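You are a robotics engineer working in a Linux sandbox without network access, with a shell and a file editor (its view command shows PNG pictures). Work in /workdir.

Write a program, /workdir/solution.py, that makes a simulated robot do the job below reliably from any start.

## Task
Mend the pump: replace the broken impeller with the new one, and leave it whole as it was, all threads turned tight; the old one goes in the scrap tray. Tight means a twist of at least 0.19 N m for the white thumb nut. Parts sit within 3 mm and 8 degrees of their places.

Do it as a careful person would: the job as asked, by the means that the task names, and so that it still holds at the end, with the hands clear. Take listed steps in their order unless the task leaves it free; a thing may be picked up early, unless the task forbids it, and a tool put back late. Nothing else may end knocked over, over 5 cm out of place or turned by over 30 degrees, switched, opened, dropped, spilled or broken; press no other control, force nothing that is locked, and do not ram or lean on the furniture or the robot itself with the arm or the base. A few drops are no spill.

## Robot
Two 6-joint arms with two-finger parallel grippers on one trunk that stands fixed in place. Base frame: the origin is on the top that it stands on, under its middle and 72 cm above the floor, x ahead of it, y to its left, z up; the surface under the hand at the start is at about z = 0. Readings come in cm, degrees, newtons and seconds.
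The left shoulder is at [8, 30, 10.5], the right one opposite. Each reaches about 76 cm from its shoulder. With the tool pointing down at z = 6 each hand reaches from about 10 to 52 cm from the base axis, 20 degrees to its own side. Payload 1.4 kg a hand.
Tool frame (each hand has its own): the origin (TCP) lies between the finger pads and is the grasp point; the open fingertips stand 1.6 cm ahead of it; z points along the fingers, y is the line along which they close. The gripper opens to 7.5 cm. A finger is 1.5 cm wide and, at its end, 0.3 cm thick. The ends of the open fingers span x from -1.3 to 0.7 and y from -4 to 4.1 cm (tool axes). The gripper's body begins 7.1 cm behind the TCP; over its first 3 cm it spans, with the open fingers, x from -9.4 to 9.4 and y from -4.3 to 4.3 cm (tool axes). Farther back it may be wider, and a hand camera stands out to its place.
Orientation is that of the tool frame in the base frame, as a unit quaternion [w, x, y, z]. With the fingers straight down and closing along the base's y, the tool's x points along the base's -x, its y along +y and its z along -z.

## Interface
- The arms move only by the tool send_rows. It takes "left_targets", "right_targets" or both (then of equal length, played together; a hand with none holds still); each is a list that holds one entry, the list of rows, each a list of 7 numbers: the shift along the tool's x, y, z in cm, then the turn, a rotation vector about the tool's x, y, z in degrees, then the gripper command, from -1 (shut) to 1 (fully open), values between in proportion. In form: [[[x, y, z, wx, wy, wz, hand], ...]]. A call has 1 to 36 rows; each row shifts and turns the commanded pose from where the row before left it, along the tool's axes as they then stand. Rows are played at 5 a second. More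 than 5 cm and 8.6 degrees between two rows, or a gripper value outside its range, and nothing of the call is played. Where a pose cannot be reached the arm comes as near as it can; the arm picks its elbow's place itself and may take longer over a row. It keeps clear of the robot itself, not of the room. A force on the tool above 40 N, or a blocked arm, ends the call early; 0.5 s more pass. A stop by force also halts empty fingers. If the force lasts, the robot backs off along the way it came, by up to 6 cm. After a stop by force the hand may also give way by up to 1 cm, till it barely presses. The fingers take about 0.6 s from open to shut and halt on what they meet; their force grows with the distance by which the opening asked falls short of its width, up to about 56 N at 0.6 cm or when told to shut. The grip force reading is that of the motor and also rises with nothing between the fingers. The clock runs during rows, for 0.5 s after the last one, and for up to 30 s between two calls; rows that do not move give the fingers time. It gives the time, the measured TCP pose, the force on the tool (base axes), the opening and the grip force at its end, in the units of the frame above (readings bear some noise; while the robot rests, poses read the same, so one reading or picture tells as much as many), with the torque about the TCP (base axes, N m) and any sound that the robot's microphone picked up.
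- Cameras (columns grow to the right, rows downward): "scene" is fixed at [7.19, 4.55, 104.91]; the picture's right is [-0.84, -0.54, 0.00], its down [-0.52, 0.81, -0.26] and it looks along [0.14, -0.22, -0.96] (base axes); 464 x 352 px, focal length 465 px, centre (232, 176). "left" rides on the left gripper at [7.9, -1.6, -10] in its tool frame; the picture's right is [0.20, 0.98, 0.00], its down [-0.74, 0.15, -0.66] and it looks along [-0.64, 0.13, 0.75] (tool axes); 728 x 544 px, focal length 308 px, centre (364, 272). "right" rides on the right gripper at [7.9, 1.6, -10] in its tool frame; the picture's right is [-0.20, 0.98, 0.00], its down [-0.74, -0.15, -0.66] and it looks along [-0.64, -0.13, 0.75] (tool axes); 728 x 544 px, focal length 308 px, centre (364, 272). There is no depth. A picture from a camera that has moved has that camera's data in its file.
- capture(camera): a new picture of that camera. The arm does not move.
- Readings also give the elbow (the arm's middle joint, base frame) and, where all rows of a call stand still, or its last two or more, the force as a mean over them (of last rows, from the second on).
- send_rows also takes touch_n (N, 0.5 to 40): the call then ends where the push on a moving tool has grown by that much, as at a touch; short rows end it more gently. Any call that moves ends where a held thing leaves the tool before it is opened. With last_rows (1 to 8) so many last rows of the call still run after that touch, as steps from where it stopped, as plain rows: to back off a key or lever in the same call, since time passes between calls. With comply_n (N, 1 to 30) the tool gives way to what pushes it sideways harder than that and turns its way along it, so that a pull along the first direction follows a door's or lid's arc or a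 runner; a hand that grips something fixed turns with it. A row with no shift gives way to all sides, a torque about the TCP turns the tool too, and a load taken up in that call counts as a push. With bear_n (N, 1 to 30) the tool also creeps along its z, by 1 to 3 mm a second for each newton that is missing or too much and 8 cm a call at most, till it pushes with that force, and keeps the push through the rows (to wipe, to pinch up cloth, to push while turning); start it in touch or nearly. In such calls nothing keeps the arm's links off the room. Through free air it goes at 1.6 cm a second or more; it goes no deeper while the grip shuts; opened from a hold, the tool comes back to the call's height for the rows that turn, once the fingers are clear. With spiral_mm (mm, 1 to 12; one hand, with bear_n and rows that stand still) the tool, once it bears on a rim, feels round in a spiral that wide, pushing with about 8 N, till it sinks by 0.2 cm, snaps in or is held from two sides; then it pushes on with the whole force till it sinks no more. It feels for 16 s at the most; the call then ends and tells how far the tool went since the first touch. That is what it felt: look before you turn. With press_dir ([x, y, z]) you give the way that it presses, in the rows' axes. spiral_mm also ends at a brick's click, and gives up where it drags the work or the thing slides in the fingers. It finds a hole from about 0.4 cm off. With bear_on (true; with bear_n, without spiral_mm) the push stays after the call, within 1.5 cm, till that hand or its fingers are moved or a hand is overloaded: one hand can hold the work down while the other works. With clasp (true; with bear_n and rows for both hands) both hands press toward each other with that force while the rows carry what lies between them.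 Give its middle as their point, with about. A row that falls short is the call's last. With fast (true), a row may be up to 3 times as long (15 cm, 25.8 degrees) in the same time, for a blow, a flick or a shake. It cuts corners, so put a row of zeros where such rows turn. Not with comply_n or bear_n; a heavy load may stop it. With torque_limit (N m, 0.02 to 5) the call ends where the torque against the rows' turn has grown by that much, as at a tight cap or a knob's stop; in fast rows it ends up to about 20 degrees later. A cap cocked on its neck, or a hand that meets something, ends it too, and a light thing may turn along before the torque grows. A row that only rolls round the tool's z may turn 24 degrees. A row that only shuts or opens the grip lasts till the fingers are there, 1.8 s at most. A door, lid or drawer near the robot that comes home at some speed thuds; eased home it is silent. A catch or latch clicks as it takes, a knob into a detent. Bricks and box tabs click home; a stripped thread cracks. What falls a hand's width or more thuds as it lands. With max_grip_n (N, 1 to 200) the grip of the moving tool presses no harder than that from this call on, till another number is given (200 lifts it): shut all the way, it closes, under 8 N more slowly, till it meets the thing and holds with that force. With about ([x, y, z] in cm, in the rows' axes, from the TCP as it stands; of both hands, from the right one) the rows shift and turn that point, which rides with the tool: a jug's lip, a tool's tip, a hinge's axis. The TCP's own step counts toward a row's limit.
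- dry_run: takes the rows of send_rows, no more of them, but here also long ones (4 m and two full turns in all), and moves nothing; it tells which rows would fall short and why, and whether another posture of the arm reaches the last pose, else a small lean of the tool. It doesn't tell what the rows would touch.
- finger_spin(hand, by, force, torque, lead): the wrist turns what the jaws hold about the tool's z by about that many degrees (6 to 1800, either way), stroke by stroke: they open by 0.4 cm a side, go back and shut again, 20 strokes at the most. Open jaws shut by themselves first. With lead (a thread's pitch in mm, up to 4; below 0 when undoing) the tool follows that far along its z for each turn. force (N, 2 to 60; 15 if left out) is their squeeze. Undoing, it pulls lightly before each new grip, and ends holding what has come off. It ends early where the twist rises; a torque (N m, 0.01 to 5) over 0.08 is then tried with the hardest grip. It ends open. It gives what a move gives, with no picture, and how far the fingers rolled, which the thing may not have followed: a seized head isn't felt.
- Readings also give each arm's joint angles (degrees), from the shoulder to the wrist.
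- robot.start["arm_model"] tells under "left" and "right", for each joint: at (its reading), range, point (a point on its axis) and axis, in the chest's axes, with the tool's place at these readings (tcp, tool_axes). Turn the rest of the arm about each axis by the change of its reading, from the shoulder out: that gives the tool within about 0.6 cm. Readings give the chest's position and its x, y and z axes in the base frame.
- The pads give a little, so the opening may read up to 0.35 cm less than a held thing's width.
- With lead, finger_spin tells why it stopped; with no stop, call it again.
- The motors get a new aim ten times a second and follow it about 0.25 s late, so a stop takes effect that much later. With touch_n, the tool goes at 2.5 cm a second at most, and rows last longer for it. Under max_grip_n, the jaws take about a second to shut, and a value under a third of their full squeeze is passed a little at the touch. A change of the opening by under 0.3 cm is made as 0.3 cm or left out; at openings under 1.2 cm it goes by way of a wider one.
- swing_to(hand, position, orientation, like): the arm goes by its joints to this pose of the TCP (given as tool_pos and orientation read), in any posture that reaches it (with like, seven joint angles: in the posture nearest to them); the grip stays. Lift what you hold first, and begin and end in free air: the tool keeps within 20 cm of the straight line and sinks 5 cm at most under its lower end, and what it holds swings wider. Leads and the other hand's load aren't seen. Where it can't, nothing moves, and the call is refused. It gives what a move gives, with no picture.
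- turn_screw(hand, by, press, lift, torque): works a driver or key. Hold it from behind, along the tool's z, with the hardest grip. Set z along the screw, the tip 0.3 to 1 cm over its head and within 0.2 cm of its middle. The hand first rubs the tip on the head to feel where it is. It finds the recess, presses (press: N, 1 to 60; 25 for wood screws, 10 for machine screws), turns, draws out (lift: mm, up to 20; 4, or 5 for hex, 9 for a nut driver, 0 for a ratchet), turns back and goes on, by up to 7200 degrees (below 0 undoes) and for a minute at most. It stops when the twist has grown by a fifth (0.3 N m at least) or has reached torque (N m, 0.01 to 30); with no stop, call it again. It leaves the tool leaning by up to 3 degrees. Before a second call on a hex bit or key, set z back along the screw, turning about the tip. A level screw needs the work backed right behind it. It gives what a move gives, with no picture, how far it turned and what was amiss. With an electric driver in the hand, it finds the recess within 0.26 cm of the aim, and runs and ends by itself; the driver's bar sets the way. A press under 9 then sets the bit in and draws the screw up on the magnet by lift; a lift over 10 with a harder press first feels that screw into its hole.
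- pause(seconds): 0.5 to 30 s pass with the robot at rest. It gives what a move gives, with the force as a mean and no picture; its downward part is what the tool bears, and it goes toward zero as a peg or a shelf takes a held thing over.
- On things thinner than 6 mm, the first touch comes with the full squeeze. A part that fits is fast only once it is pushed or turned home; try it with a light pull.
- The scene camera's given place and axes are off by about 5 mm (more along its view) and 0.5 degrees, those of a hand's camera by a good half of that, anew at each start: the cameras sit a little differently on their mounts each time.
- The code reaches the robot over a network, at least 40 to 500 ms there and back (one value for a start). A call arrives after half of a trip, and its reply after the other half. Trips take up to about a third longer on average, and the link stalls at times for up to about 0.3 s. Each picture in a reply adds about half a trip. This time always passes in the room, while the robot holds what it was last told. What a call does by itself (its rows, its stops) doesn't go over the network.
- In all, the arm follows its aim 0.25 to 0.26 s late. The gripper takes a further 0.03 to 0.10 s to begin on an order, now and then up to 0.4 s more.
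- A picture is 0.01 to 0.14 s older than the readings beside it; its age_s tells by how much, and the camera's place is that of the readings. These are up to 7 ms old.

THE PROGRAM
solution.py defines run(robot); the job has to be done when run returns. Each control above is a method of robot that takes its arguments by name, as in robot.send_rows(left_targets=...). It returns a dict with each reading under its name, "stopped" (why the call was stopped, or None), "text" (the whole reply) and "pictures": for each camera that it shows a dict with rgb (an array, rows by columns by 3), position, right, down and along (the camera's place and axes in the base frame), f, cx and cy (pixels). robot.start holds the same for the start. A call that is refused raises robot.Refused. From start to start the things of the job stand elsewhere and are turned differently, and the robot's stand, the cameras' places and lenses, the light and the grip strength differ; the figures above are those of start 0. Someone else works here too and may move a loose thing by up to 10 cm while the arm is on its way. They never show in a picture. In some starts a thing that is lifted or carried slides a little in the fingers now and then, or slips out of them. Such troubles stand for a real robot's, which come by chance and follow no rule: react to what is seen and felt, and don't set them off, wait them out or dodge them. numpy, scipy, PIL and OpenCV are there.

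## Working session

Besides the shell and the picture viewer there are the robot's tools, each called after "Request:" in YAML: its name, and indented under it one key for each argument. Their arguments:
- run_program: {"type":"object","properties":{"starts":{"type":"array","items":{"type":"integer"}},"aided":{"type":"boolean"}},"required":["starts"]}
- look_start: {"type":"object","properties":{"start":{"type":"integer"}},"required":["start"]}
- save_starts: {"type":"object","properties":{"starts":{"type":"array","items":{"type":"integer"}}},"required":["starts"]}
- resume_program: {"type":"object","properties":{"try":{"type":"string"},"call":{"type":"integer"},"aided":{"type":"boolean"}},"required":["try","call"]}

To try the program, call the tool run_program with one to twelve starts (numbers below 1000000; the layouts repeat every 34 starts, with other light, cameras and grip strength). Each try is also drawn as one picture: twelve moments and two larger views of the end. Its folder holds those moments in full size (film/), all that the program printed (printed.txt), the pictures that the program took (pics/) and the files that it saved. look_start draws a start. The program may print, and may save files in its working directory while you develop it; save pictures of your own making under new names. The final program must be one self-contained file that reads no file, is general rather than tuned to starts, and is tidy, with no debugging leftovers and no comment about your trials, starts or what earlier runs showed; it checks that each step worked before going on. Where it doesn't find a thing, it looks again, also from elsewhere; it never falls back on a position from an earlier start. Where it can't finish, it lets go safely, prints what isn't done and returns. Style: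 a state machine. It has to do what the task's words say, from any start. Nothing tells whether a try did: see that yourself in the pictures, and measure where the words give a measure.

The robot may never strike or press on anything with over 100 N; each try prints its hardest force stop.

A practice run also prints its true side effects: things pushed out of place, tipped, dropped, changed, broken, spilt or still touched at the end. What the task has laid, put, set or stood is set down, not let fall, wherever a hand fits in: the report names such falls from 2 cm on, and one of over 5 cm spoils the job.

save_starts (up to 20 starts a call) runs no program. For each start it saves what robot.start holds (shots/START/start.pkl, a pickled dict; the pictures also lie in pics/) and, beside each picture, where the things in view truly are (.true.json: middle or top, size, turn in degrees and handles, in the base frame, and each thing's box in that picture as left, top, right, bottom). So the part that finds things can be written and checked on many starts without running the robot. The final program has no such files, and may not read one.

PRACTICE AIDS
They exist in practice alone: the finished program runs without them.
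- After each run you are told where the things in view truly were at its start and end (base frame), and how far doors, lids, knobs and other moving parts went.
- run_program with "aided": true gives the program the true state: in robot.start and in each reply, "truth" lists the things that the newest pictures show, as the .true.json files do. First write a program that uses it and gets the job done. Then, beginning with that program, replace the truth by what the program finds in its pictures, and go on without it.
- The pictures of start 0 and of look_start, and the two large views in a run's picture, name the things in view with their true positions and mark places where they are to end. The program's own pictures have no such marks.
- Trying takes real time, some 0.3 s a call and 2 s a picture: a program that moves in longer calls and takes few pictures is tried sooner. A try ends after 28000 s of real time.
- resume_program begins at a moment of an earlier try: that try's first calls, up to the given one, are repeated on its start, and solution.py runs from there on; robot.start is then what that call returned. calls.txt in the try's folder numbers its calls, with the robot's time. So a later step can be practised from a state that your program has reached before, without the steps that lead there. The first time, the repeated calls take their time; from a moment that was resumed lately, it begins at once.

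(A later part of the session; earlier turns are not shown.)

```bash
cd /workdir; cat /tmp/bash_jobs.1000/8bdba141d592/stdout | tail -30; wc -l src/*.py
```

```text
0 rthu[25.5, -2.5]0s rcap[39.0, -13.0]1s rcov[37.5, -25.0]1s rnew[33.0, 0.5]1s lthu[24.0, -1.0]2s lcap[12.0, 6.5]7s lcov NONE 18s lnew[12.0, 6.5]5s
3 rthu[27.0, 9.5]14s rcap[27.0, 9.5]11s rcov[40.5, -32.5]1s rnew[12.0, 9.5]13s lthu[27.0, 8.0]1s lcap[27.0, 8.0]1s lcov[12.0, 9.5]7s lnew[27.0, 9.5]5s
6 rthu[36.0, 0.5]3s rcap[36.0, -28.0]1s rcov[36.0, -16.0]1s rnew[36.0, -35.5]2s lthu[37.5, 11.0]6s lcap[37.5, 11.0]2s lcov NONE 43s lnew[36.0, 11.0]64s
9 rthu[36.0, 0.5]2s rcap[37.5, -26.5]1s rcov[36.0, -14.5]3s rnew[39.0, -34.0]1s lthu[37.5, 11.0]6s lcap[37.5, 11.0]2s lcov NONE 21s lnew[36.0, 11.0]45s
12 rthu[12.0, 6.5]11s rcap[37.5, -38.5]1s rcov[13.5, -7.0]7s rnew[39.0, -46.0]1s lthu[12.0, 6.5]2s lcap[12.0, 6.5]2s lcov[16.5, -2.5]16s lnew[12.0, 8.0]2s
15 rthu[24.0, 0.5]25s rcap[12.0, -7.0]2s rcov[39.0, -35.5]2s rnew[36.0, -46.0]9s lthu[18.0, -2.5]1s lcap[12.0, 6.5]18s lcov NONE 13s lnew[12.0, 6.5]5s
18 rthu[37.5, -37.0]10s rcap[37.5, -29.5]1s rcov[42.0, -40.0]1s rnew[37.5, -37.0]1s lthu[25.5, 6.5]9s lcap[25.5, 6.5]9s lcov[18.0, 2.0]12s lnew[25.5, 6.5]13s
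21 rthu[27.0, -29.5]10s rcap[37.5, -34.0]1s rcov[36.0, -22.0]1s rnew[39.0, -41.5]7s lthu[19.5, 45.5]38s lcap[19.5, 45.5]27s lcov NONE 14s lnew NONE 29s
24 rthu[37.5, -29.5]5s rcap[39.0, -32.5]3s rcov[15.0, 8.0]4s rnew[39.0, -32.5]1s lthu[33.0, 11.0]1s lcap[27.0, 6.5]2s lcov[16.5, 6.5]4s lnew[34.5, 11.0]2s
27 rthu[36.0, -32.5]4s rcap[36.0, -32.5]3s rcov[39.0, -22.0]2s rnew[36.0, -32.5]2s lthu[37.5, 14.0]20s lcap[37.5, 14.0]16s lcov NONE 24s lnew[37.5, 12.5]9s
30 rthu[37.5, -4.0]1s rcap[37.5, -4.0]6s rcov[16.5, 6.5]3s rnew[37.5, -5.5]1s lthu[34.5, 42.5]71s lcap[34.5, 42.5]78s lcov[15.0, 6.5]1s lnew NONE 86s
33 rthu[37.5, -41.5]7s rcap[37.5, -41.5]4s rcov[15.0, -7.0]6s rnew[37.5, -41.5]2s lthu[25.5, 2.0]29s lcap[25.5, 2.0]32s lcov[16.5, -2.5]9s lnew[12.0, 6.5]28s
   112 src/a_geometry.py
   322 src/b_vision.py
    96 src/c_shapes.py
   228 src/d_arm.py
   250 src/e_bench.py
   240 src/f1_mover.py
   258 src/f2_handler.py
   367 src/f3_fitter.py
   254 src/g_job.py
  2127 total
```

```bash
cd /workdir; cat src/f2_handler.py
```

```text
# ---------------------------------------------------------------- loose parts

class Way(NamedTuple):
    """A way for the hand to a spot on the bench."""
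    yaw: float
    lean: float
    start: np.ndarray  # a tool pose near the spot, at the usual lean
    snags: int

    def at(self, x, y, z):
        return gripping(x, y, z, self.yaw, self.lean)


class Handler(Mover):
    """It also finds, picks up and sets down the parts that lie on the bench."""

    # ---- finding

    def make_out(self, view, part, spots, spacing):
        """The best fit of a part near any of the spots, whichever way it lies; None if there is none."""
        fits = [fit for tilt in (0, *part.tilts)
                for fit in view.hunt(part.outline, spots, spacing, part.attitudes(tilt), part.leeway, 12, 3)]
        if not part.small and fits and fits[0].score < 0.7:
            propped = spread_over((0.3, 0.9, 1.5), range(-20, 21, 10), (-10, 0, 10))
            fits += [view.find(part.outline, fit.place, (3, 3, 1.5, 20, 20, 10), 40, propped, 8) for fit in fits[:7:3]]
        fits.sort(key=lambda fit: -fit.support)
        log("  made out", [(round(f.support, 2), round(tilt_of(f.place)), f.place[:2, 3].round(1)) for f in fits[:6]])
        return next((fit for fit in fits if self.bench.is_part(view, part, fit)), None)

    def see_part(self, part):
        """Update the pose of a part that lies under the hand from a picture."""
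        arm, bench = self.arm, self.bench
        view, floor = arm.look(), bench.floor(part.spot)
        if part.small:
            fit = view.find(part.outline, part.place, part.leeway, 50)
        else:
            fit = view.locate(part.outline, part.place, 0.68, part.yaws if part.period < 360 else (0,))
        if not bench.is_part(view, part, fit) or (part.fallen and part.small):
            fit = self.make_out(view, part, [np.array([*part.spot, floor])], 6)
        log(part.name, view, fit)
        if fit is None:
            part.lost = part.fallen = True
            raise Trouble(f"the {part.name} is not where it was")
        part.place = fit.place
        if not part.small and tilt_of(fit.place) < (5 if arm.sightings else 9) and bench.floor(part.spot) < 1:
            part.place = levelled(arm.learn(view, part.outline, fit.place, bench.floor(part.spot)), 1.5)

    def outlooks(self, centre, spots):
        """Tool poses to search round a centre from, each with how well it shows each of the spots."""
        arm, bench = self.arm, self.bench
        solids, in_pump = bench.pump_outline().solids, inv(bench.pump)
        for radius, swing, roll, lean in product(range(16, 41, 6), range(-60, 61, 20), range(-100, 101, 50), (0, 15)):
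            out = self.outward(centre) + swing
            tool = gripping(*(arm.base + polar(radius, out)), 14, out + roll, lean)
            if abs(out) < 100 and self.is_free(tool):
                view = arm.prospect(tool)
                hidden = behind_cylinders(apply(in_pump, spots + (0, 0, 0.5)), apply(in_pump, view.eye), solids)
                whole = np.all([view.shows(spots + (*polar(2, angle), 0.5)) for angle in range(0, 360, 90)], 0)
                yield tool, (whole & ~hidden) * np.interp(np.linalg.norm(spots - view.eye, axis=1), (25, 38), (1, 0))

    def search(self, part):
        """Look for a lost part from one place after another, the likeliest first; whether it was found."""
        arm, bench, centre = self.arm, self.bench, part.spot
        spots = [spot for spot in grid((0, 52), (-62, 62), 4) if apply(inv(bench.leaflet), spot)[0] < 0]
        spots += [apply(bench.pump, (*spot, 0)) for spot in (*STUDS, (0, 0))]
        spots = np.array([(*spot[:2], bench.floor(spot)) for spot in spots])
        odds = 1 / (1 + (np.linalg.norm(spots[:, :2] - centre, axis=1) / 8) ** 3)
        outlooks = list(self.outlooks(centre, spots))
        arm.go(7.5)
        for _ in range(min(7, len(outlooks))):
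            tool, seen = max(outlooks, key=lambda outlook: odds @ outlook[1])
            self.travel(tool)
            view = arm.look()
            fit = self.make_out(view, part, spots[seen > 0], 4)
            log("search", view, fit)
            if fit:
                part.place, part.lost = fit.place, False
                return True
            odds *= 1 - 0.9 * seen
        return False

    # ---- picking up

    def snags(self, tool, part):
        """How many points of the open hand would come close to other things than the part."""
        fingers, hand = apply(tool, finger_points(part.width + 2.6)), apply(tool, HAND)
        return self.bench.snags(fingers, part, 0.2) + self.bench.snags(hand, part, 1.5)

    def pick_yaw(self, part, for_pump):
        """The yaw to grip a standing part at, such that the hand can also bring it to its seat; None if there is none."""
        spot, seat = part.spot, self.bench.pump @ part.seat
        low, high = self.heights_at(spot, part)
        options = []
        for roll in range(-100, 101, 10):
            yaw = self.outward(spot) + roll
            there = wrap(yaw + yaw_of(seat) - yaw_of(part.place) - self.outward(seat[:3, 3]), part.period)
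            cost = roll ** 2 + for_pump * there ** 2 + 1e4 * self.snags(gripping(*spot, low, yaw), part)
            options.append((cost, yaw, self.outward(seat[:3, 3]) + there))
        at_seat = (seat[2, 3] + part.hold, self.bench.ceiling + part.hold) if for_pump and part.period == 360 else ()
        return next((yaw for _, yaw, there in sorted(options)
                     if self.can_reach(spot, (low, high), yaw) and self.can_reach(seat[:2, 3], at_seat, there)), None)

    def approach(self, part, tool):
        """Bring the open hand to this pose and see how a part lies; whether that is much as it was taken to lie."""
        spot, place = part.spot, part.place
        self.arm.go(part.width + 2.6)
        self.travel(tool)
        self.see_part(part)
        return norm(part.spot - spot) < 2.5 and tilt_of(inv(place) @ part.place) < 15

    def shut_on(self, part, place):
        """Shut the fingers on a part that lies at this pose."""
        arm = self.arm
        arm.go(0.0, 2)
        log("shut", arm)
        if abs(arm.gap - part.width) > 0.35:
            raise Trouble(f"the fingers did not get the {part.name}")
        part.held = inv(arm.tool) @ place
        part.held[1, 3] -= apply(part.held, (0, 0, part.hold + 0.6))[1]
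        part.place, part.fitted, part.fallen, part.gripped, self.load = None, False, False, part.held, part

    def pick_up(self, part, for_pump=True):
        """Take a part up from where it lies, upright."""
        for _ in range(12):
            yaw = self.pick_yaw(part, for_pump) if part.standing else None
            hover = self.bench.floor(part.spot) + part.height + (1.8 if self.arm.sightings else 4)
            if yaw is None:
                self.retrieve(part)
            elif self.approach(part, gripping(*part.spot, hover, yaw)):
                break
        else:
            raise Trouble(f"the {part.name} does not stand still and upright")
        self.glide(part.grasp(yaw, part.height + 1.2 - part.hold), 1, part.grasp(yaw, 0.6), 3, shift=1)
        self.see_part(part)
        if not part.standing:
            raise Trouble(f"the {part.name} has fallen over")
        self.arm.settle(part.grasp(yaw), 0.12, 1.0)
        self.shut_on(part, part.place)
        self.glide(shifted(self.arm.aim, (0, 0, 1.5)), 1, shift=0.75)

    def ways_to(self, spot, yaw, part):
        """The leans at which the hand can take or leave a part at this spot and yaw, each with a pose to come from."""
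        low = self.heights_at(spot, part)[0]
        for start in (spot - polar(back, yaw) for back in (0, 4, 8, -4)):
            hover = max(self.bench.floor(start), self.bench.floor(spot)) + part.height + 2
            if self.can_reach(start, (hover, self.heights_at(start, part)[1]), yaw):
                return [Way(yaw, lean, gripping(*start, hover, yaw), self.snags(gripping(*spot, low + 0.2, yaw, lean), part))
                        for lean in range(-38, 43, 5) if self.can_reach(spot, (low, hover), yaw, lean)]
        return []

    def takes(self, part):
        """The ways in which the hand can take a part as it lies."""
        if 30 < tilt_of(part.place) < 150:
            yaws = bearing(part.place[:2, 2]) + np.array([0, 180, -20, 20, 160, 200])
        else:
            yaws = self.outward(part.spot) + np.array(self.ROLLS)
        return [way for yaw in yaws for way in self.ways_to(part.spot, yaw, part)]

    def leaves(self, spot, part):
        """The ways in which the hand can leave a part at a spot, at the yaw that allows most."""
        choices = (self.ways_to(spot, self.outward(spot) + roll, part) for roll in (70, -70, 90, -90, 50, -50, 0))
        return max(([way for way in ways if not way.snags] for ways in choices), key=len)

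    def retrieve(self, part):
        """Take up a part that has fallen over or lies awkwardly, and set it down as upright as the wrist allows."""
        arm, berth = self.arm, self.free_spot(part, leans=15)

        def cost(ways):
            take, leave = ways
            tilt = tilt_of(leaning(leave.lean) @ inv(gripping(0, 0, 0, take.yaw, take.lean)) @ part.place)
            return tilt + 0.05 * abs(take.lean - 15) + 30 * take.snags

        take, leave = min(product(self.takes(part), self.leaves(berth, part)), key=cost, default=(None, None))
        if take is None:
            raise Trouble(f"the fingers do not get at the {part.name}")
        log("retrieve", (take.yaw, take.lean, take.snags, leave.yaw, leave.lean, round(cost((take, leave))), berth))
        if not self.approach(part, take.start):
            return
        floor, (x, y, z) = self.bench.floor(part.spot), apply(part.place, (0, 0, part.hold + 0.6))
        z = max(z - 0.6, floor + 0.3)
        self.glide(take.at(x, y, floor + part.height + 1.7), 1, take.at(x, y, z + 0.3), 2, shift=1)
        arm.settle(take.at(x, y, z), 0.12, 1.0)
        self.shut_on(part, part.place)
        self.glide(take.at(x, y, floor + part.height + 2), take.start, 1, shift=1)
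        self.travel(leave.start, 1)
        self.glide(leave.at(*berth, part.height + 1.7), 1, leave.at(*berth, part.hold + 1.7), 2, shift=1)
        self.let_down(0.0)
        self.glide(part.width + 2.6, leave.start, 1)
        part.fallen, part.period = True, 30 if part.small else part.period

    # ---- setting down

    def free_spot(self, part, other=None, leans=0):
        """Keep a clear spot for a part, that this arm reaches, with so many leans, and also the other one, if any."""
        bench, workers = self.bench, [self, other] if other else [self]
        pump = bench.pump[:2, 3]

        def suits(spot):
            return (norm(spot - pump) > 13 and bench.elbow_room(spot, part) > part.radius + 0.5
                    and all(worker.reaches(spot, part) for worker in workers)
                    and (not leans or len(self.leaves(spot, part)) >= leans))

        def merit(spot):
            room = min(bench.elbow_room(spot, part) - max(part.radius, 2.5), 3.0)
            return room - 0.05 * norm(spot - pump) - 0.04 * max(abs(norm(spot - w.arm.base) - 31) for w in workers)

        if part.berth is None or not suits(part.berth):
            spots = [spot[:2] for spot in grid((12, 47), (-46, 46), 1.5)]
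            spots = [s for s in spots if norm(s - pump) > 14 and all(20 < norm(s - w.arm.base) < 48 for w in workers)]
            part.berth = next(filter(suits, sorted(spots, key=merit, reverse=True)), None)
        if part.berth is None:
            raise Trouble(f"there is no room to lay down the {part.name}")
        return part.berth

    def hold_over(self, spot):
        """Carry the load over a spot; gives a picture from there."""
        part = self.load
        yaw = self.best_yaw(spot, self.heights_at(spot, part))
        if yaw is None:
            raise Trouble(f"the place for the {part.name} is out of reach")
        self.travel(gripping(*spot, self.bench.floor(spot) + part.height + self.hang - part.hold + 1.0, yaw), 3)
        view = self.arm.look()
        self.see_load(view)
        return view

    def let_down(self, floor):
        """Lower the load till it touches the floor, let go and lift the hand."""
        part, arm = self.load, self.arm
        for _ in range(3):
            foot = part.lowest(arm.tool @ part.held) - floor
            stop = self.move(shifted(arm.aim, (0, 0, -max(foot, 0) - 0.8)), 2, shift=0.15, touch_n=6)
            log("touch", arm)
            if stop and part.lowest(arm.tool @ part.held) < floor + 0.7:
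                break
        part.place, self.load = levelled(arm.tool @ part.held, part.outline.middle[2]), None
        part.place[2, 3] = np.clip(part.place[2, 3], floor - 0.25, floor + 0.25)
        arm.go(part.width + 1.6, 1, shifted(arm.aim, (0, 0, part.height - part.hold + 1.2)), 4, shift=1.5)

    def set_down(self, spot):
        """Stand the load, which is held over this spot, on it, and see that it is there."""
        part, arm, floor = self.load, self.arm, self.bench.floor(spot)
        facing = yaw_of(arm.tool @ part.held)
        tools = (upright(*spot, floor, facing + roll) @ inv(part.held) for roll in self.ROLLS)
        level = next(filter(self.is_free, tools), None)
        if level is None:
            part.fallen = True
        else:
            self.glide(shifted(level, (0, 0, 1.2)), 1, shift=1)
        self.let_down(floor)
        self.see_part(part)

    def lay_down(self, other=None):
        """Set the load down on the table, where this arm and the other one, if any, can reach it."""
        spot = self.free_spot(self.load, other)
        self.hold_over(spot)
        self.set_down(spot)
```

```bash
cd /workdir; cat src/d_arm.py src/f1_mover.py
```

```text
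# ---------------------------------------------------------------- an arm

class Trouble(Exception):
    """A step did not work."""


class Moved(Trouble):
    """The pump or a tray is not where it was."""


class Arm:
    """One arm. Its methods take true poses; pictures of level things correct its readings."""

    JOINTS = (0, 1, 3, 4, 5, 6)
    STIFFNESS = 26.0  # N for each cm that the command lies beyond the tool

    def __init__(self, robot, side):
        self.robot, self.side = robot, side
        self.mirror = 1 if side == "right" else -1
        model = robot.start["arm_model"][side]
        chest = np.array(robot.start["chest position"], float)
        self.home = np.array(model["at"], float)[list(self.JOINTS)]
        self.limits = np.array(model["range"], float)[list(self.JOINTS)]
        self.axes = np.array(model["axis"], float)[list(self.JOINTS)]
        self.pivots = np.array(model["point"], float)[list(self.JOINTS)] + chest
        turn = Rotation.from_matrix(np.array(model["tool_axes"], float).T).as_rotvec()
        self.home_tool = pose(chest + model["tcp"], np.degrees(turn))
        self.base = self.pivots[0, :2]
        self.errors = np.zeros(12)  # each joint's offset, and its sag under the hand's weight
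        self.sightings = []
        self.note(robot.start)
        self.command = self.read.copy()
        self.hand = 1.0
        self.given_mount = inv(self.read) @ camera_pose(robot.start["pictures"][side])
        self.mount = self.given_mount  # the camera's pose on the hand,
        self.checked = False           # and whether that has been measured

    # ---- readings and kinematics

    def note(self, reply):
        self.reply = reply
        w, x, y, z = reply[self.side + "_orientation"]
        self.read = pose(reply[self.side + "_tool_pos"], np.degrees(Rotation.from_quat([x, y, z, w]).as_rotvec()))
        self.joints = np.array(reply[self.side + "_joint angles"], float)[list(self.JOINTS)]
        self.gap = reply[self.side + "_finger_gap"]
        self.force = np.array(reply[self.side + "_force"], float)
        self.torque = np.array(reply[self.side + "_wrist_torque"], float)
        return reply

    def chain(self, joints):
        """The tool's pose, and the joints' axes and pivots, at these joint angles."""
        T, axes, pivots = np.eye(4), [], []
        for axis, pivot, angle in zip(self.axes, self.pivots, joints - self.home):
            axes.append(T[:3, :3] @ axis)
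            pivots.append(apply(T, pivot))
            T = T @ pose(pivot, axis * angle) @ pose(-pivot)
        return T @ self.home_tool, np.array(axes), np.array(pivots)

    def sensitivity(self, joints, point):
        """How a point on the tool shifts and turns for each unit of self.errors."""
        tool, axes, pivots = self.chain(joints)
        motion = np.vstack([np.radians(np.cross(axes, point - pivots)).T, axes.T])
        load = (np.cross(apply(tool, (-3, 0, -11)) - pivots, (0, 0, -1)) * axes).sum(1) / 30
        return np.hstack([motion, motion * load])

    def correction(self, joints):
        """What takes a read pose to the true one at these joint angles."""
        tcp = self.chain(joints)[0][:3, 3]
        error = self.sensitivity(joints, tcp) @ self.errors
        return pose(tcp + error[:3], error[3:]) @ pose(-tcp)

    @property
    def tool(self):
        return self.correction(self.joints) @ self.read

    def solve(self, target):
        """The joint angles, elbow up, whose reading is the target; None if out of reach."""
        wrist = apply(target, (-4.3, 0, -13))[:2] - self.base
        swing = bearing(wrist) * self.axes[0, 2]
        roll = wrap(bearing(wrist) - bearing(-target[:2, 0]))
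        joints = np.array([swing, 2.0 * (norm(wrist) - 27), 90 - 1.5 * (norm(wrist) - 30), 75, 90, roll])
        for _ in range(25):
            tool, axes, pivots = self.chain(joints)
            error = np.concatenate([target[:3, 3] - tool[:3, 3], turn_of(target @ inv(tool))])
            if norm(error) < 0.01:
                return joints
            motion = np.vstack([np.radians(np.cross(axes, tool[:3, 3] - pivots)).T, axes.T])
            step = np.linalg.solve(motion.T @ motion + 1e-4 * np.eye(6), motion.T @ error)
            joints = joints + step * min(1.0, 20 / np.abs(step).max())
        return None

    def as_read(self, target):
        """The reading at which the tool truly is at the target, and its joint angles."""
        joints = self.solve(target)
        if joints is None:
            return inv(self.correction(self.joints)) @ target, None
        goal = inv(self.correction(joints)) @ target
        return goal, self.solve(goal)

    def attains(self, target, margin):
        """The joint angles at a true pose; None unless they keep this far from their stops."""
        joints = self.as_read(target)[1]
        if joints is None or np.minimum(joints - self.limits[:, 0], self.limits[:, 1] - joints).min() < margin:
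            return None
        return joints

    def body(self, joints):
        """Spheres (x, y, z, radius) that take in the arm and its hand, all but the fingers."""
        tool, _, pivots = self.chain(joints)
        pieces = ((np.linspace(pivots[1], pivots[2], 5), 4.0), (np.linspace(pivots[2], pivots[3], 9), np.linspace(6, 4.5, 9)),
                  (pivots[4:], 6.0), (apply(tool, HAND), 1.5))
        return np.vstack([np.insert(points, 3, radius, axis=1) for points, radius in pieces])

    def learn(self, view, outline, place, floor, anchored=False):
        """Fit the joints' errors to all sightings of things that stand level on a floor of known height.

        Anchored sightings are all of one thing in one place. Corrects the view, and gives the place anew.
        """
        middle = pose(outline.middle)
        noise = np.array([0.12, 0.12, 0.06 + 0.2 / outline.size, 2.2 / outline.size, 2.2 / outline.size, 0.5])
        weights = np.array([anchored, anchored, 1, 1, 1, anchored]) / noise
        self.sightings.append((view.joints, inv(view.correction) @ place @ middle, floor + middle[2, 3], weights))
        rows = [np.diag(1 / np.array([1.5] * 6 + [0.2, 1.0, 1.5, 1.5, 0.7, 0.3] + [3.0, 3.0, 6.0]))]
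        values = [np.zeros(15)]
        for joints, seen, height, weights in self.sightings:
            first = self.sightings[0][1] if weights[0] else seen
            level = upright(*first[:2, 3], height, yaw_of(first))
            slope = np.hstack([self.sensitivity(joints, seen[:3, 3]), -np.eye(6)[:, [0, 1, 5]]])
            rows.append(slope * weights[:, None])
            values.append(np.concatenate([(level - seen)[:3, 3], turn_of(level @ inv(seen))]) * weights)
        self.errors = np.linalg.lstsq(np.vstack(rows), np.concatenate(values), rcond=None)[0][:12]
        change = self.correction(view.joints) @ inv(view.correction)
        view.camera, view.tool, view.correction = change @ view.camera, change @ view.tool, change @ view.correction
        return change @ place

    # ---- pictures

    def look(self):
        picture = self.robot.capture(camera=self.side)["pictures"][self.side]
        self.read = camera_pose(picture) @ inv(self.given_mount)
        view = View(picture, self.tool @ self.mount, self.tool, self.gap)
        view.joints, view.correction = self.joints, self.correction(self.joints)
        return view

    def prospect(self, tool):
        """What a picture would take in from this tool pose."""
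        return View(self.robot.start["pictures"][self.side], tool @ self.mount, tool, 7.5)

    def find_fingers(self):
        """Measure how the camera sits on the hand, from the open fingers' outline."""
        picture = self.robot.capture(camera=self.side)["pictures"][self.side]
        given = self.given_mount
        view = View(picture, given)
        steps = [(*(given[:3, 2] * d), 0, 0, 0) for d in np.arange(-0.9, 1, 0.3)]
        shape = finger_outline(self.mirror)
        fit = view.find(shape, np.eye(4), (0.5, 0.5, 0.5, 0.01, 0.01, 0.01), 19, steps)
        log("fingers", (round(fit.score, 2), fit.place[:3, 3]))
        if fit.score > 0.7:
            self.mount, self.checked = shifted(given, -fit.place[:3, 3]), True

    # ---- motion

    def rows(self, steps, shift, turn):
        """Rows from the present command on. A step is a pose, an opening (float) or a wait (int)."""
        rows, here, hand = [], self.command, self.hand
        for step in steps:
            if isinstance(step, int):
                rows += [[0.0] * 6 + [hand]] * step
            elif isinstance(step, float):
                hand = round(float(np.clip(step / 3.75 - 1, -1, 1)), 2)
                rows.append([0.0] * 6 + [hand])
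            else:
                start, whole = here, offset(here, self.as_read(step)[0])
                count = int(np.ceil(max(norm(whole[:3]) / shift, norm(whole[3:]) / turn, 1e-6)))
                for k in range(1, count + 1):
                    row = np.round(offset(here, start @ pose(whole[:3] * k / count, whole[3:] * k / count)), 2)
                    rows.append([*map(float, row), hand])
                    here = here @ pose(row[:3], row[3:])
        return rows

    def go(self, *steps, shift=3.0, turn=8.0, **options):
        """Play the steps, with straight lines between poses; gives why it stopped, or None."""
        rows = self.rows(steps, shift, turn)
        if turn > 8.5:
            options["fast"] = True
        for first in range(0, len(rows), 36):
            part = rows[first:first + 36]
            reply = self.note(self.robot.send_rows(**{self.side + "_targets": [part]}, **options))
            for row in part:
                self.command = self.command @ pose(row[:3], row[3:6])
            self.hand = part[-1][6]
            stop = reply["stopped"] or next((key for key in reply if "out of reach" in key), None)
            if stop:
                self.command = self.read.copy()
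                return stop
        return None

    def push(self, force, seconds, **options):
        """Bear straight down. That leaves the command just under the tool, and aside with it if it felt round."""
        down = [round(float(value), 3) for value in -self.tool[2, :3]]
        if not self.go(int(5 * seconds), bear_n=force, press_dir=down, **options):
            went = (self.read - self.command)[:3, 3] * (1 if "spiral_mm" in options else (0, 0, 1))
            self.command = shifted(self.command, went - (0, 0, force / self.STIFFNESS))

    def trim(self):
        """In free air the tool rests close to its command; if it doesn't, take up the command from the reading."""
        lag = offset(self.read, self.command)
        if norm(lag[:3]) > 1.0 or norm(lag[3:]) > 3.0:
            log("trim", lag)
            self.command = self.read.copy()

    @property
    def aim(self):
        """The true pose that the present command stands for."""
        return self.correction(self.joints) @ self.command

    def settle(self, target, within=0.06, lean=0.7, tries=6):
        """Correct the command until the tool rests at the target."""
        for _ in range(tries):
            error = offset(self.tool, target)
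            away = target[:3, 3] - self.tool[:3, 3]
            if norm(away[:2]) < within and abs(away[2]) < 2 * within and norm(error[3:]) < lean:
                break
            aim = self.aim @ pose(0.7 * error[:3], 0.5 * error[3:])
            if norm((aim - self.tool)[:3, 3]) > 2.2 or self.go(aim, 3):
                raise Trouble(f"the {self.side} hand is held up")


# ---------------------------------------------------------------- getting about

class Mover:
    """An arm at the bench: it finds its way between the things there, and keeps the pump in sight."""

    ROLLS = (0, 20, -20, 40, -40, 60, -60, 80, -80, 100, -100)

    def __init__(self, arm, bench):
        self.arm, self.bench = arm, bench
        self.load = None
        self.other = None  # the other arm, which is parked while this one works
        self.folded = self.parked = False
        self.waiting = np.zeros((0, 4))  # the spheres that this arm takes up while the other one works

    @property
    def grip(self):
        """The upright frame between the fingertips."""
        return self.arm.tool @ inv(LEANING)

    @property
    def hang(self):
        """How far the load hangs under the fingertips."""
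        return max(self.load.hold, -self.load.lowest(LEANING @ self.load.held)) if self.load else 0.0

    def outward(self, spot):
        return bearing(np.asarray(spot)[:2] - self.arm.base)

    # ---- reach

    def room(self, tool, obstacle):
        """How far the arm stays from the shelf, and from an obstacle, at a tool pose; below 0 if it cannot be there."""
        arm, bench = self.arm, self.bench
        joints = arm.attains(tool, 4) if bench.headroom(tool) > 1.0 else None
        if joints is None:
            return -9.0
        body = arm.body(joints)
        return min(bench.shelf_room(body), apart(body, obstacle))

    def is_free(self, tool):
        return self.room(tool, self.other.waiting) > 2.2

    def can_reach(self, spot, heights, yaw, lean=15):
        return all(self.is_free(gripping(*spot[:2], z, yaw, lean)) for z in heights)

    def best_yaw(self, spot, heights, rolls=ROLLS):
        yaws = (self.outward(spot) + roll for roll in rolls)
        return next((yaw for yaw in yaws if self.can_reach(spot, heights, yaw)), None)

    def heights_at(self, spot, part):
        """The least and greatest height of the fingertips as they take or leave a part at this spot."""
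        return self.bench.floor(spot) + part.hold, self.bench.passing_height(spot) + part.hold

    def reaches(self, spot, part):
        return self.best_yaw(spot, self.heights_at(spot, part)) is not None

    # ---- moving

    def check_grip(self):
        """Notice if the load is lost."""
        if self.load and self.arm.gap < self.load.width - 0.7:
            log("dropped", self.arm)
            part, self.load = self.load, None
            part.place = levelled(self.arm.tool @ part.held, 0)
            part.lost = part.fallen = True
            raise Trouble(f"the {part.name} slipped out of the fingers")

    def move(self, *steps, **options):
        """Play the steps; gives why it stopped, or None."""
        self.parked = False
        stop = self.arm.go(*steps, **options)
        self.check_grip()
        return stop

    def glide(self, *steps, **options):
        """Play steps that should meet nothing."""
        stop = self.move(*steps, **options)
        if stop:
            raise Trouble(f"the {self.arm.side} arm was stopped: {stop}")

    def route(self, target, pull):
        """Tool poses round the arm's foot, over the target; midway they are drawn in by pull."""
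        ends = []
        for grip in (self.grip, target @ inv(LEANING)):
            out = self.outward(grip[:3, 3])
            ends.append(np.array([norm(grip[:2, 3] - self.arm.base), out, wrap(yaw_of(grip) - out), grip[2, 3]]))
        change = ends[1] - ends[0]
        length = np.hypot(abs(change[0]) + 2 * pull, np.radians(change[1]) * ends[0][0])
        path = []
        for t in np.linspace(0, 1, int(max(length / 2.5, abs(change[1] + change[2]) / 12)) + 2):
            radius, out, roll, z = ends[0] + t * change
            spot = self.arm.base + polar(radius - pull * np.sin(np.pi * t), out)
            path.append(gripping(*spot, max(z, self.bench.passing_height(spot) + self.hang), out + roll))
        return path

    def best_route(self, target):
        routes = (self.route(target, pull) for pull in (0, 3, 6, 9))
        return min(routes, key=lambda route: sum(not self.is_free(tool) for tool in route))

    def travel(self, target, rest=4):
        """Go up, across and down again to a tool pose."""
        path = self.best_route(target)
        self.glide(path[0], 1, *path[1:], 1, target, rest, shift=3.0, turn=14)
        self.arm.trim()
        if norm((self.arm.tool - target)[:3, 3]) > 2.5:
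            raise Trouble(f"the {self.arm.side} arm was held up on its way")

    @property
    def widest(self):
        """The farthest bearing to which the raised arm may swing out."""
        arm, bench = self.arm, self.bench
        for azimuth in range(30, -60, -5):
            ray = [(*(arm.base + polar(r, -azimuth * arm.mirror)), 37, 6) for r in range(0, 40, 2)]
            if bench.shelf is None or bench.shelf_room(np.array(ray)) > 3:
                break
        return -azimuth * arm.mirror

    def high_pose(self, inward=0, radius=17.0):
        """A pose with the hand high, turned in by this angle from the widest bearing."""
        yaw = np.clip(self.widest + inward * self.arm.mirror, -60, 60)
        return pointing_down(*(self.arm.base + polar(radius, yaw)), 15.0, yaw)

    def folded_pose(self, azimuth):
        """The arm folded, so that it passes under the shelf."""
        return gripping(*(self.arm.base + polar(25.5, azimuth)), 11.2, azimuth, 56)

    @property
    def rest_azimuth(self):
        """How far the folded arm swings out: not far under the shelf, where other things stand."""
        aside = self.bench.shelf[1] + 7 - self.arm.base[1] if self.arm.side == "left" else 99
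        return -self.arm.mirror * float(np.degrees(np.arcsin(np.clip(aside / 25, 0, 0.5))))

    def curve(self, start, end):
        """Tool poses from one to another, round the arm's foot; the arm swings early and stretches late."""
        first, last = (upright(*self.arm.base, 0, self.outward(tool[:3, 3])) for tool in (start, end))
        near = inv(first) @ start
        change, swing = offset(near, inv(last) @ end), yaw_of(last) - yaw_of(first)
        return [first @ upright(0, 0, 0, t * swing) @ near @ pose(t * t * change[:3], t * t * change[3:])
                for t in np.linspace(0, 1, int(abs(swing) / 7 + norm(change[:3]) / 4) + 2)[1:]]

    def swing_folded(self, azimuth):
        folded = self.folded_pose(self.outward(self.arm.tool[:3, 3]))
        self.folded = True
        self.glide(folded, *self.curve(folded, self.folded_pose(azimuth)), 2)
        self.arm.trim()

    def unfold(self):
        if self.folded:
            self.swing_folded(self.widest)
            self.glide(self.high_pose(), 2)
            self.folded = False

    def stand_by(self, inward=0, radius=17.0):
        """Take the hand to a high pose."""
        self.unfold()
        here, tool = self.arm.tool, self.high_pose(inward, radius)
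        if self.arm.sightings:
            self.travel(tool)
        else:
            self.glide(shifted(here, (0, 0, max(14.5 - here[2, 3], 0))), 1, tool, 4)

    def park(self):
        """Fold the arm, and swing it out of the other one's way."""
        if not self.parked:
            if not self.folded:
                self.stand_by()
            self.swing_folded(self.rest_azimuth)
            self.parked = True

    # ---- looking

    def check_camera(self):
        for inward, radius in ((0, 24), (15, 27), (30, 24), (45, 27)):
            if not self.arm.checked:
                self.arm.go(7.5)
                self.stand_by(inward, radius)
                self.arm.find_fingers()
        if not self.arm.checked:
            raise Trouble(f"the {self.arm.side} camera does not make out its fingers")

    def loaded(self, shape, view):
        """The pump's outline with the load in front of it."""
        if self.load:
            shape.join(self.load.outline, inv(self.bench.pump) @ view.tool @ self.load.held, edges=False)
        return shape

    def calibrate(self):
        """Learn the arm's errors, and the pump's place, from three views of the pump."""
        arm, bench = self.arm, self.bench
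        arm.sightings = []
        for rolls in ((0, 20, -20, 40, -40), (-70, -50, -30), (70, 50, 30)):
            yaw = self.best_yaw(bench.pump[:2, 3], [14], rolls)
            if yaw is None:
                continue
            self.travel(gripping(*bench.pump[:2, 3], 14, yaw), 6)
            view = arm.look()
            shape = self.loaded(bench.pump_outline(), view)
            fit = view.locate(shape, bench.pump, 0.75)
            log("first", view, fit)
            if fit.score > 0.6:
                bench.pump = levelled(arm.learn(view, shape, fit.place, 0, anchored=True), 9)
        if not arm.sightings:
            raise Moved(f"the {arm.side} camera does not find the pump")

    def see_pump(self, view=None, learn=False):
        """Update the pump's pose from a picture."""
        view, bench = view or self.arm.look(), self.bench
        shape = self.loaded(bench.pump_outline(), view)
        fit = view.locate(shape, bench.pump, 0.62)
        log("pump", view, fit)
        if fit.score < 0.52:
            raise Moved("the pump is not where it was")
        place = self.arm.learn(view, shape, fit.place, 0) if learn and fit.score > 0.7 else fit.place
        bench.pump = levelled(place, 9)

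    def see_load(self, view):
        """Update how the load sits in the fingers; whether that is still much as it was gripped."""
        part = self.load
        prior = view.tool @ part.gripped
        slides = [(0, 0, z, *(view.tool[:3, 1] * angle)) for z in np.arange(part.hold - part.height, 0.5, 0.3)
                  for angle in range(-30, 31, 5)]
        depths = view.depths(apply(prior, part.outline.middle), np.linspace(-0.5, 0.5, 5))
        firm = view.find(part.outline, prior, (0.4, 0.4, 0.4, 0.3, 0.3, 1), 10, depths)
        loose = view.find(part.outline, prior, (1, 1, 1, 8, 8, 8), 16, slides, 12)
        fit = loose if loose.support > firm.support + 0.08 else firm
        change = displacement(prior, fit.place, part.outline.middle)
        slid = fit is loose and (norm(change[:3]) > 0.8 or norm(change[3:5]) > max(4, 11 / part.outline.size))
        log("load", view, fit)
        log("slid" if slid else "  firm", (round(firm.support, 2), round(loose.support, 2), change))
        if fit.score > 0.4:
            part.held = inv(view.tool) @ fit.place
        return fit.score > 0.4 and not slid

    def check_load(self):
        """Take a picture in which the load has to sit as it was gripped."""
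        view = self.arm.look()
        if not self.see_load(view):
            raise Trouble(f"the {self.load.name} has slid in the fingers")
        return view
```

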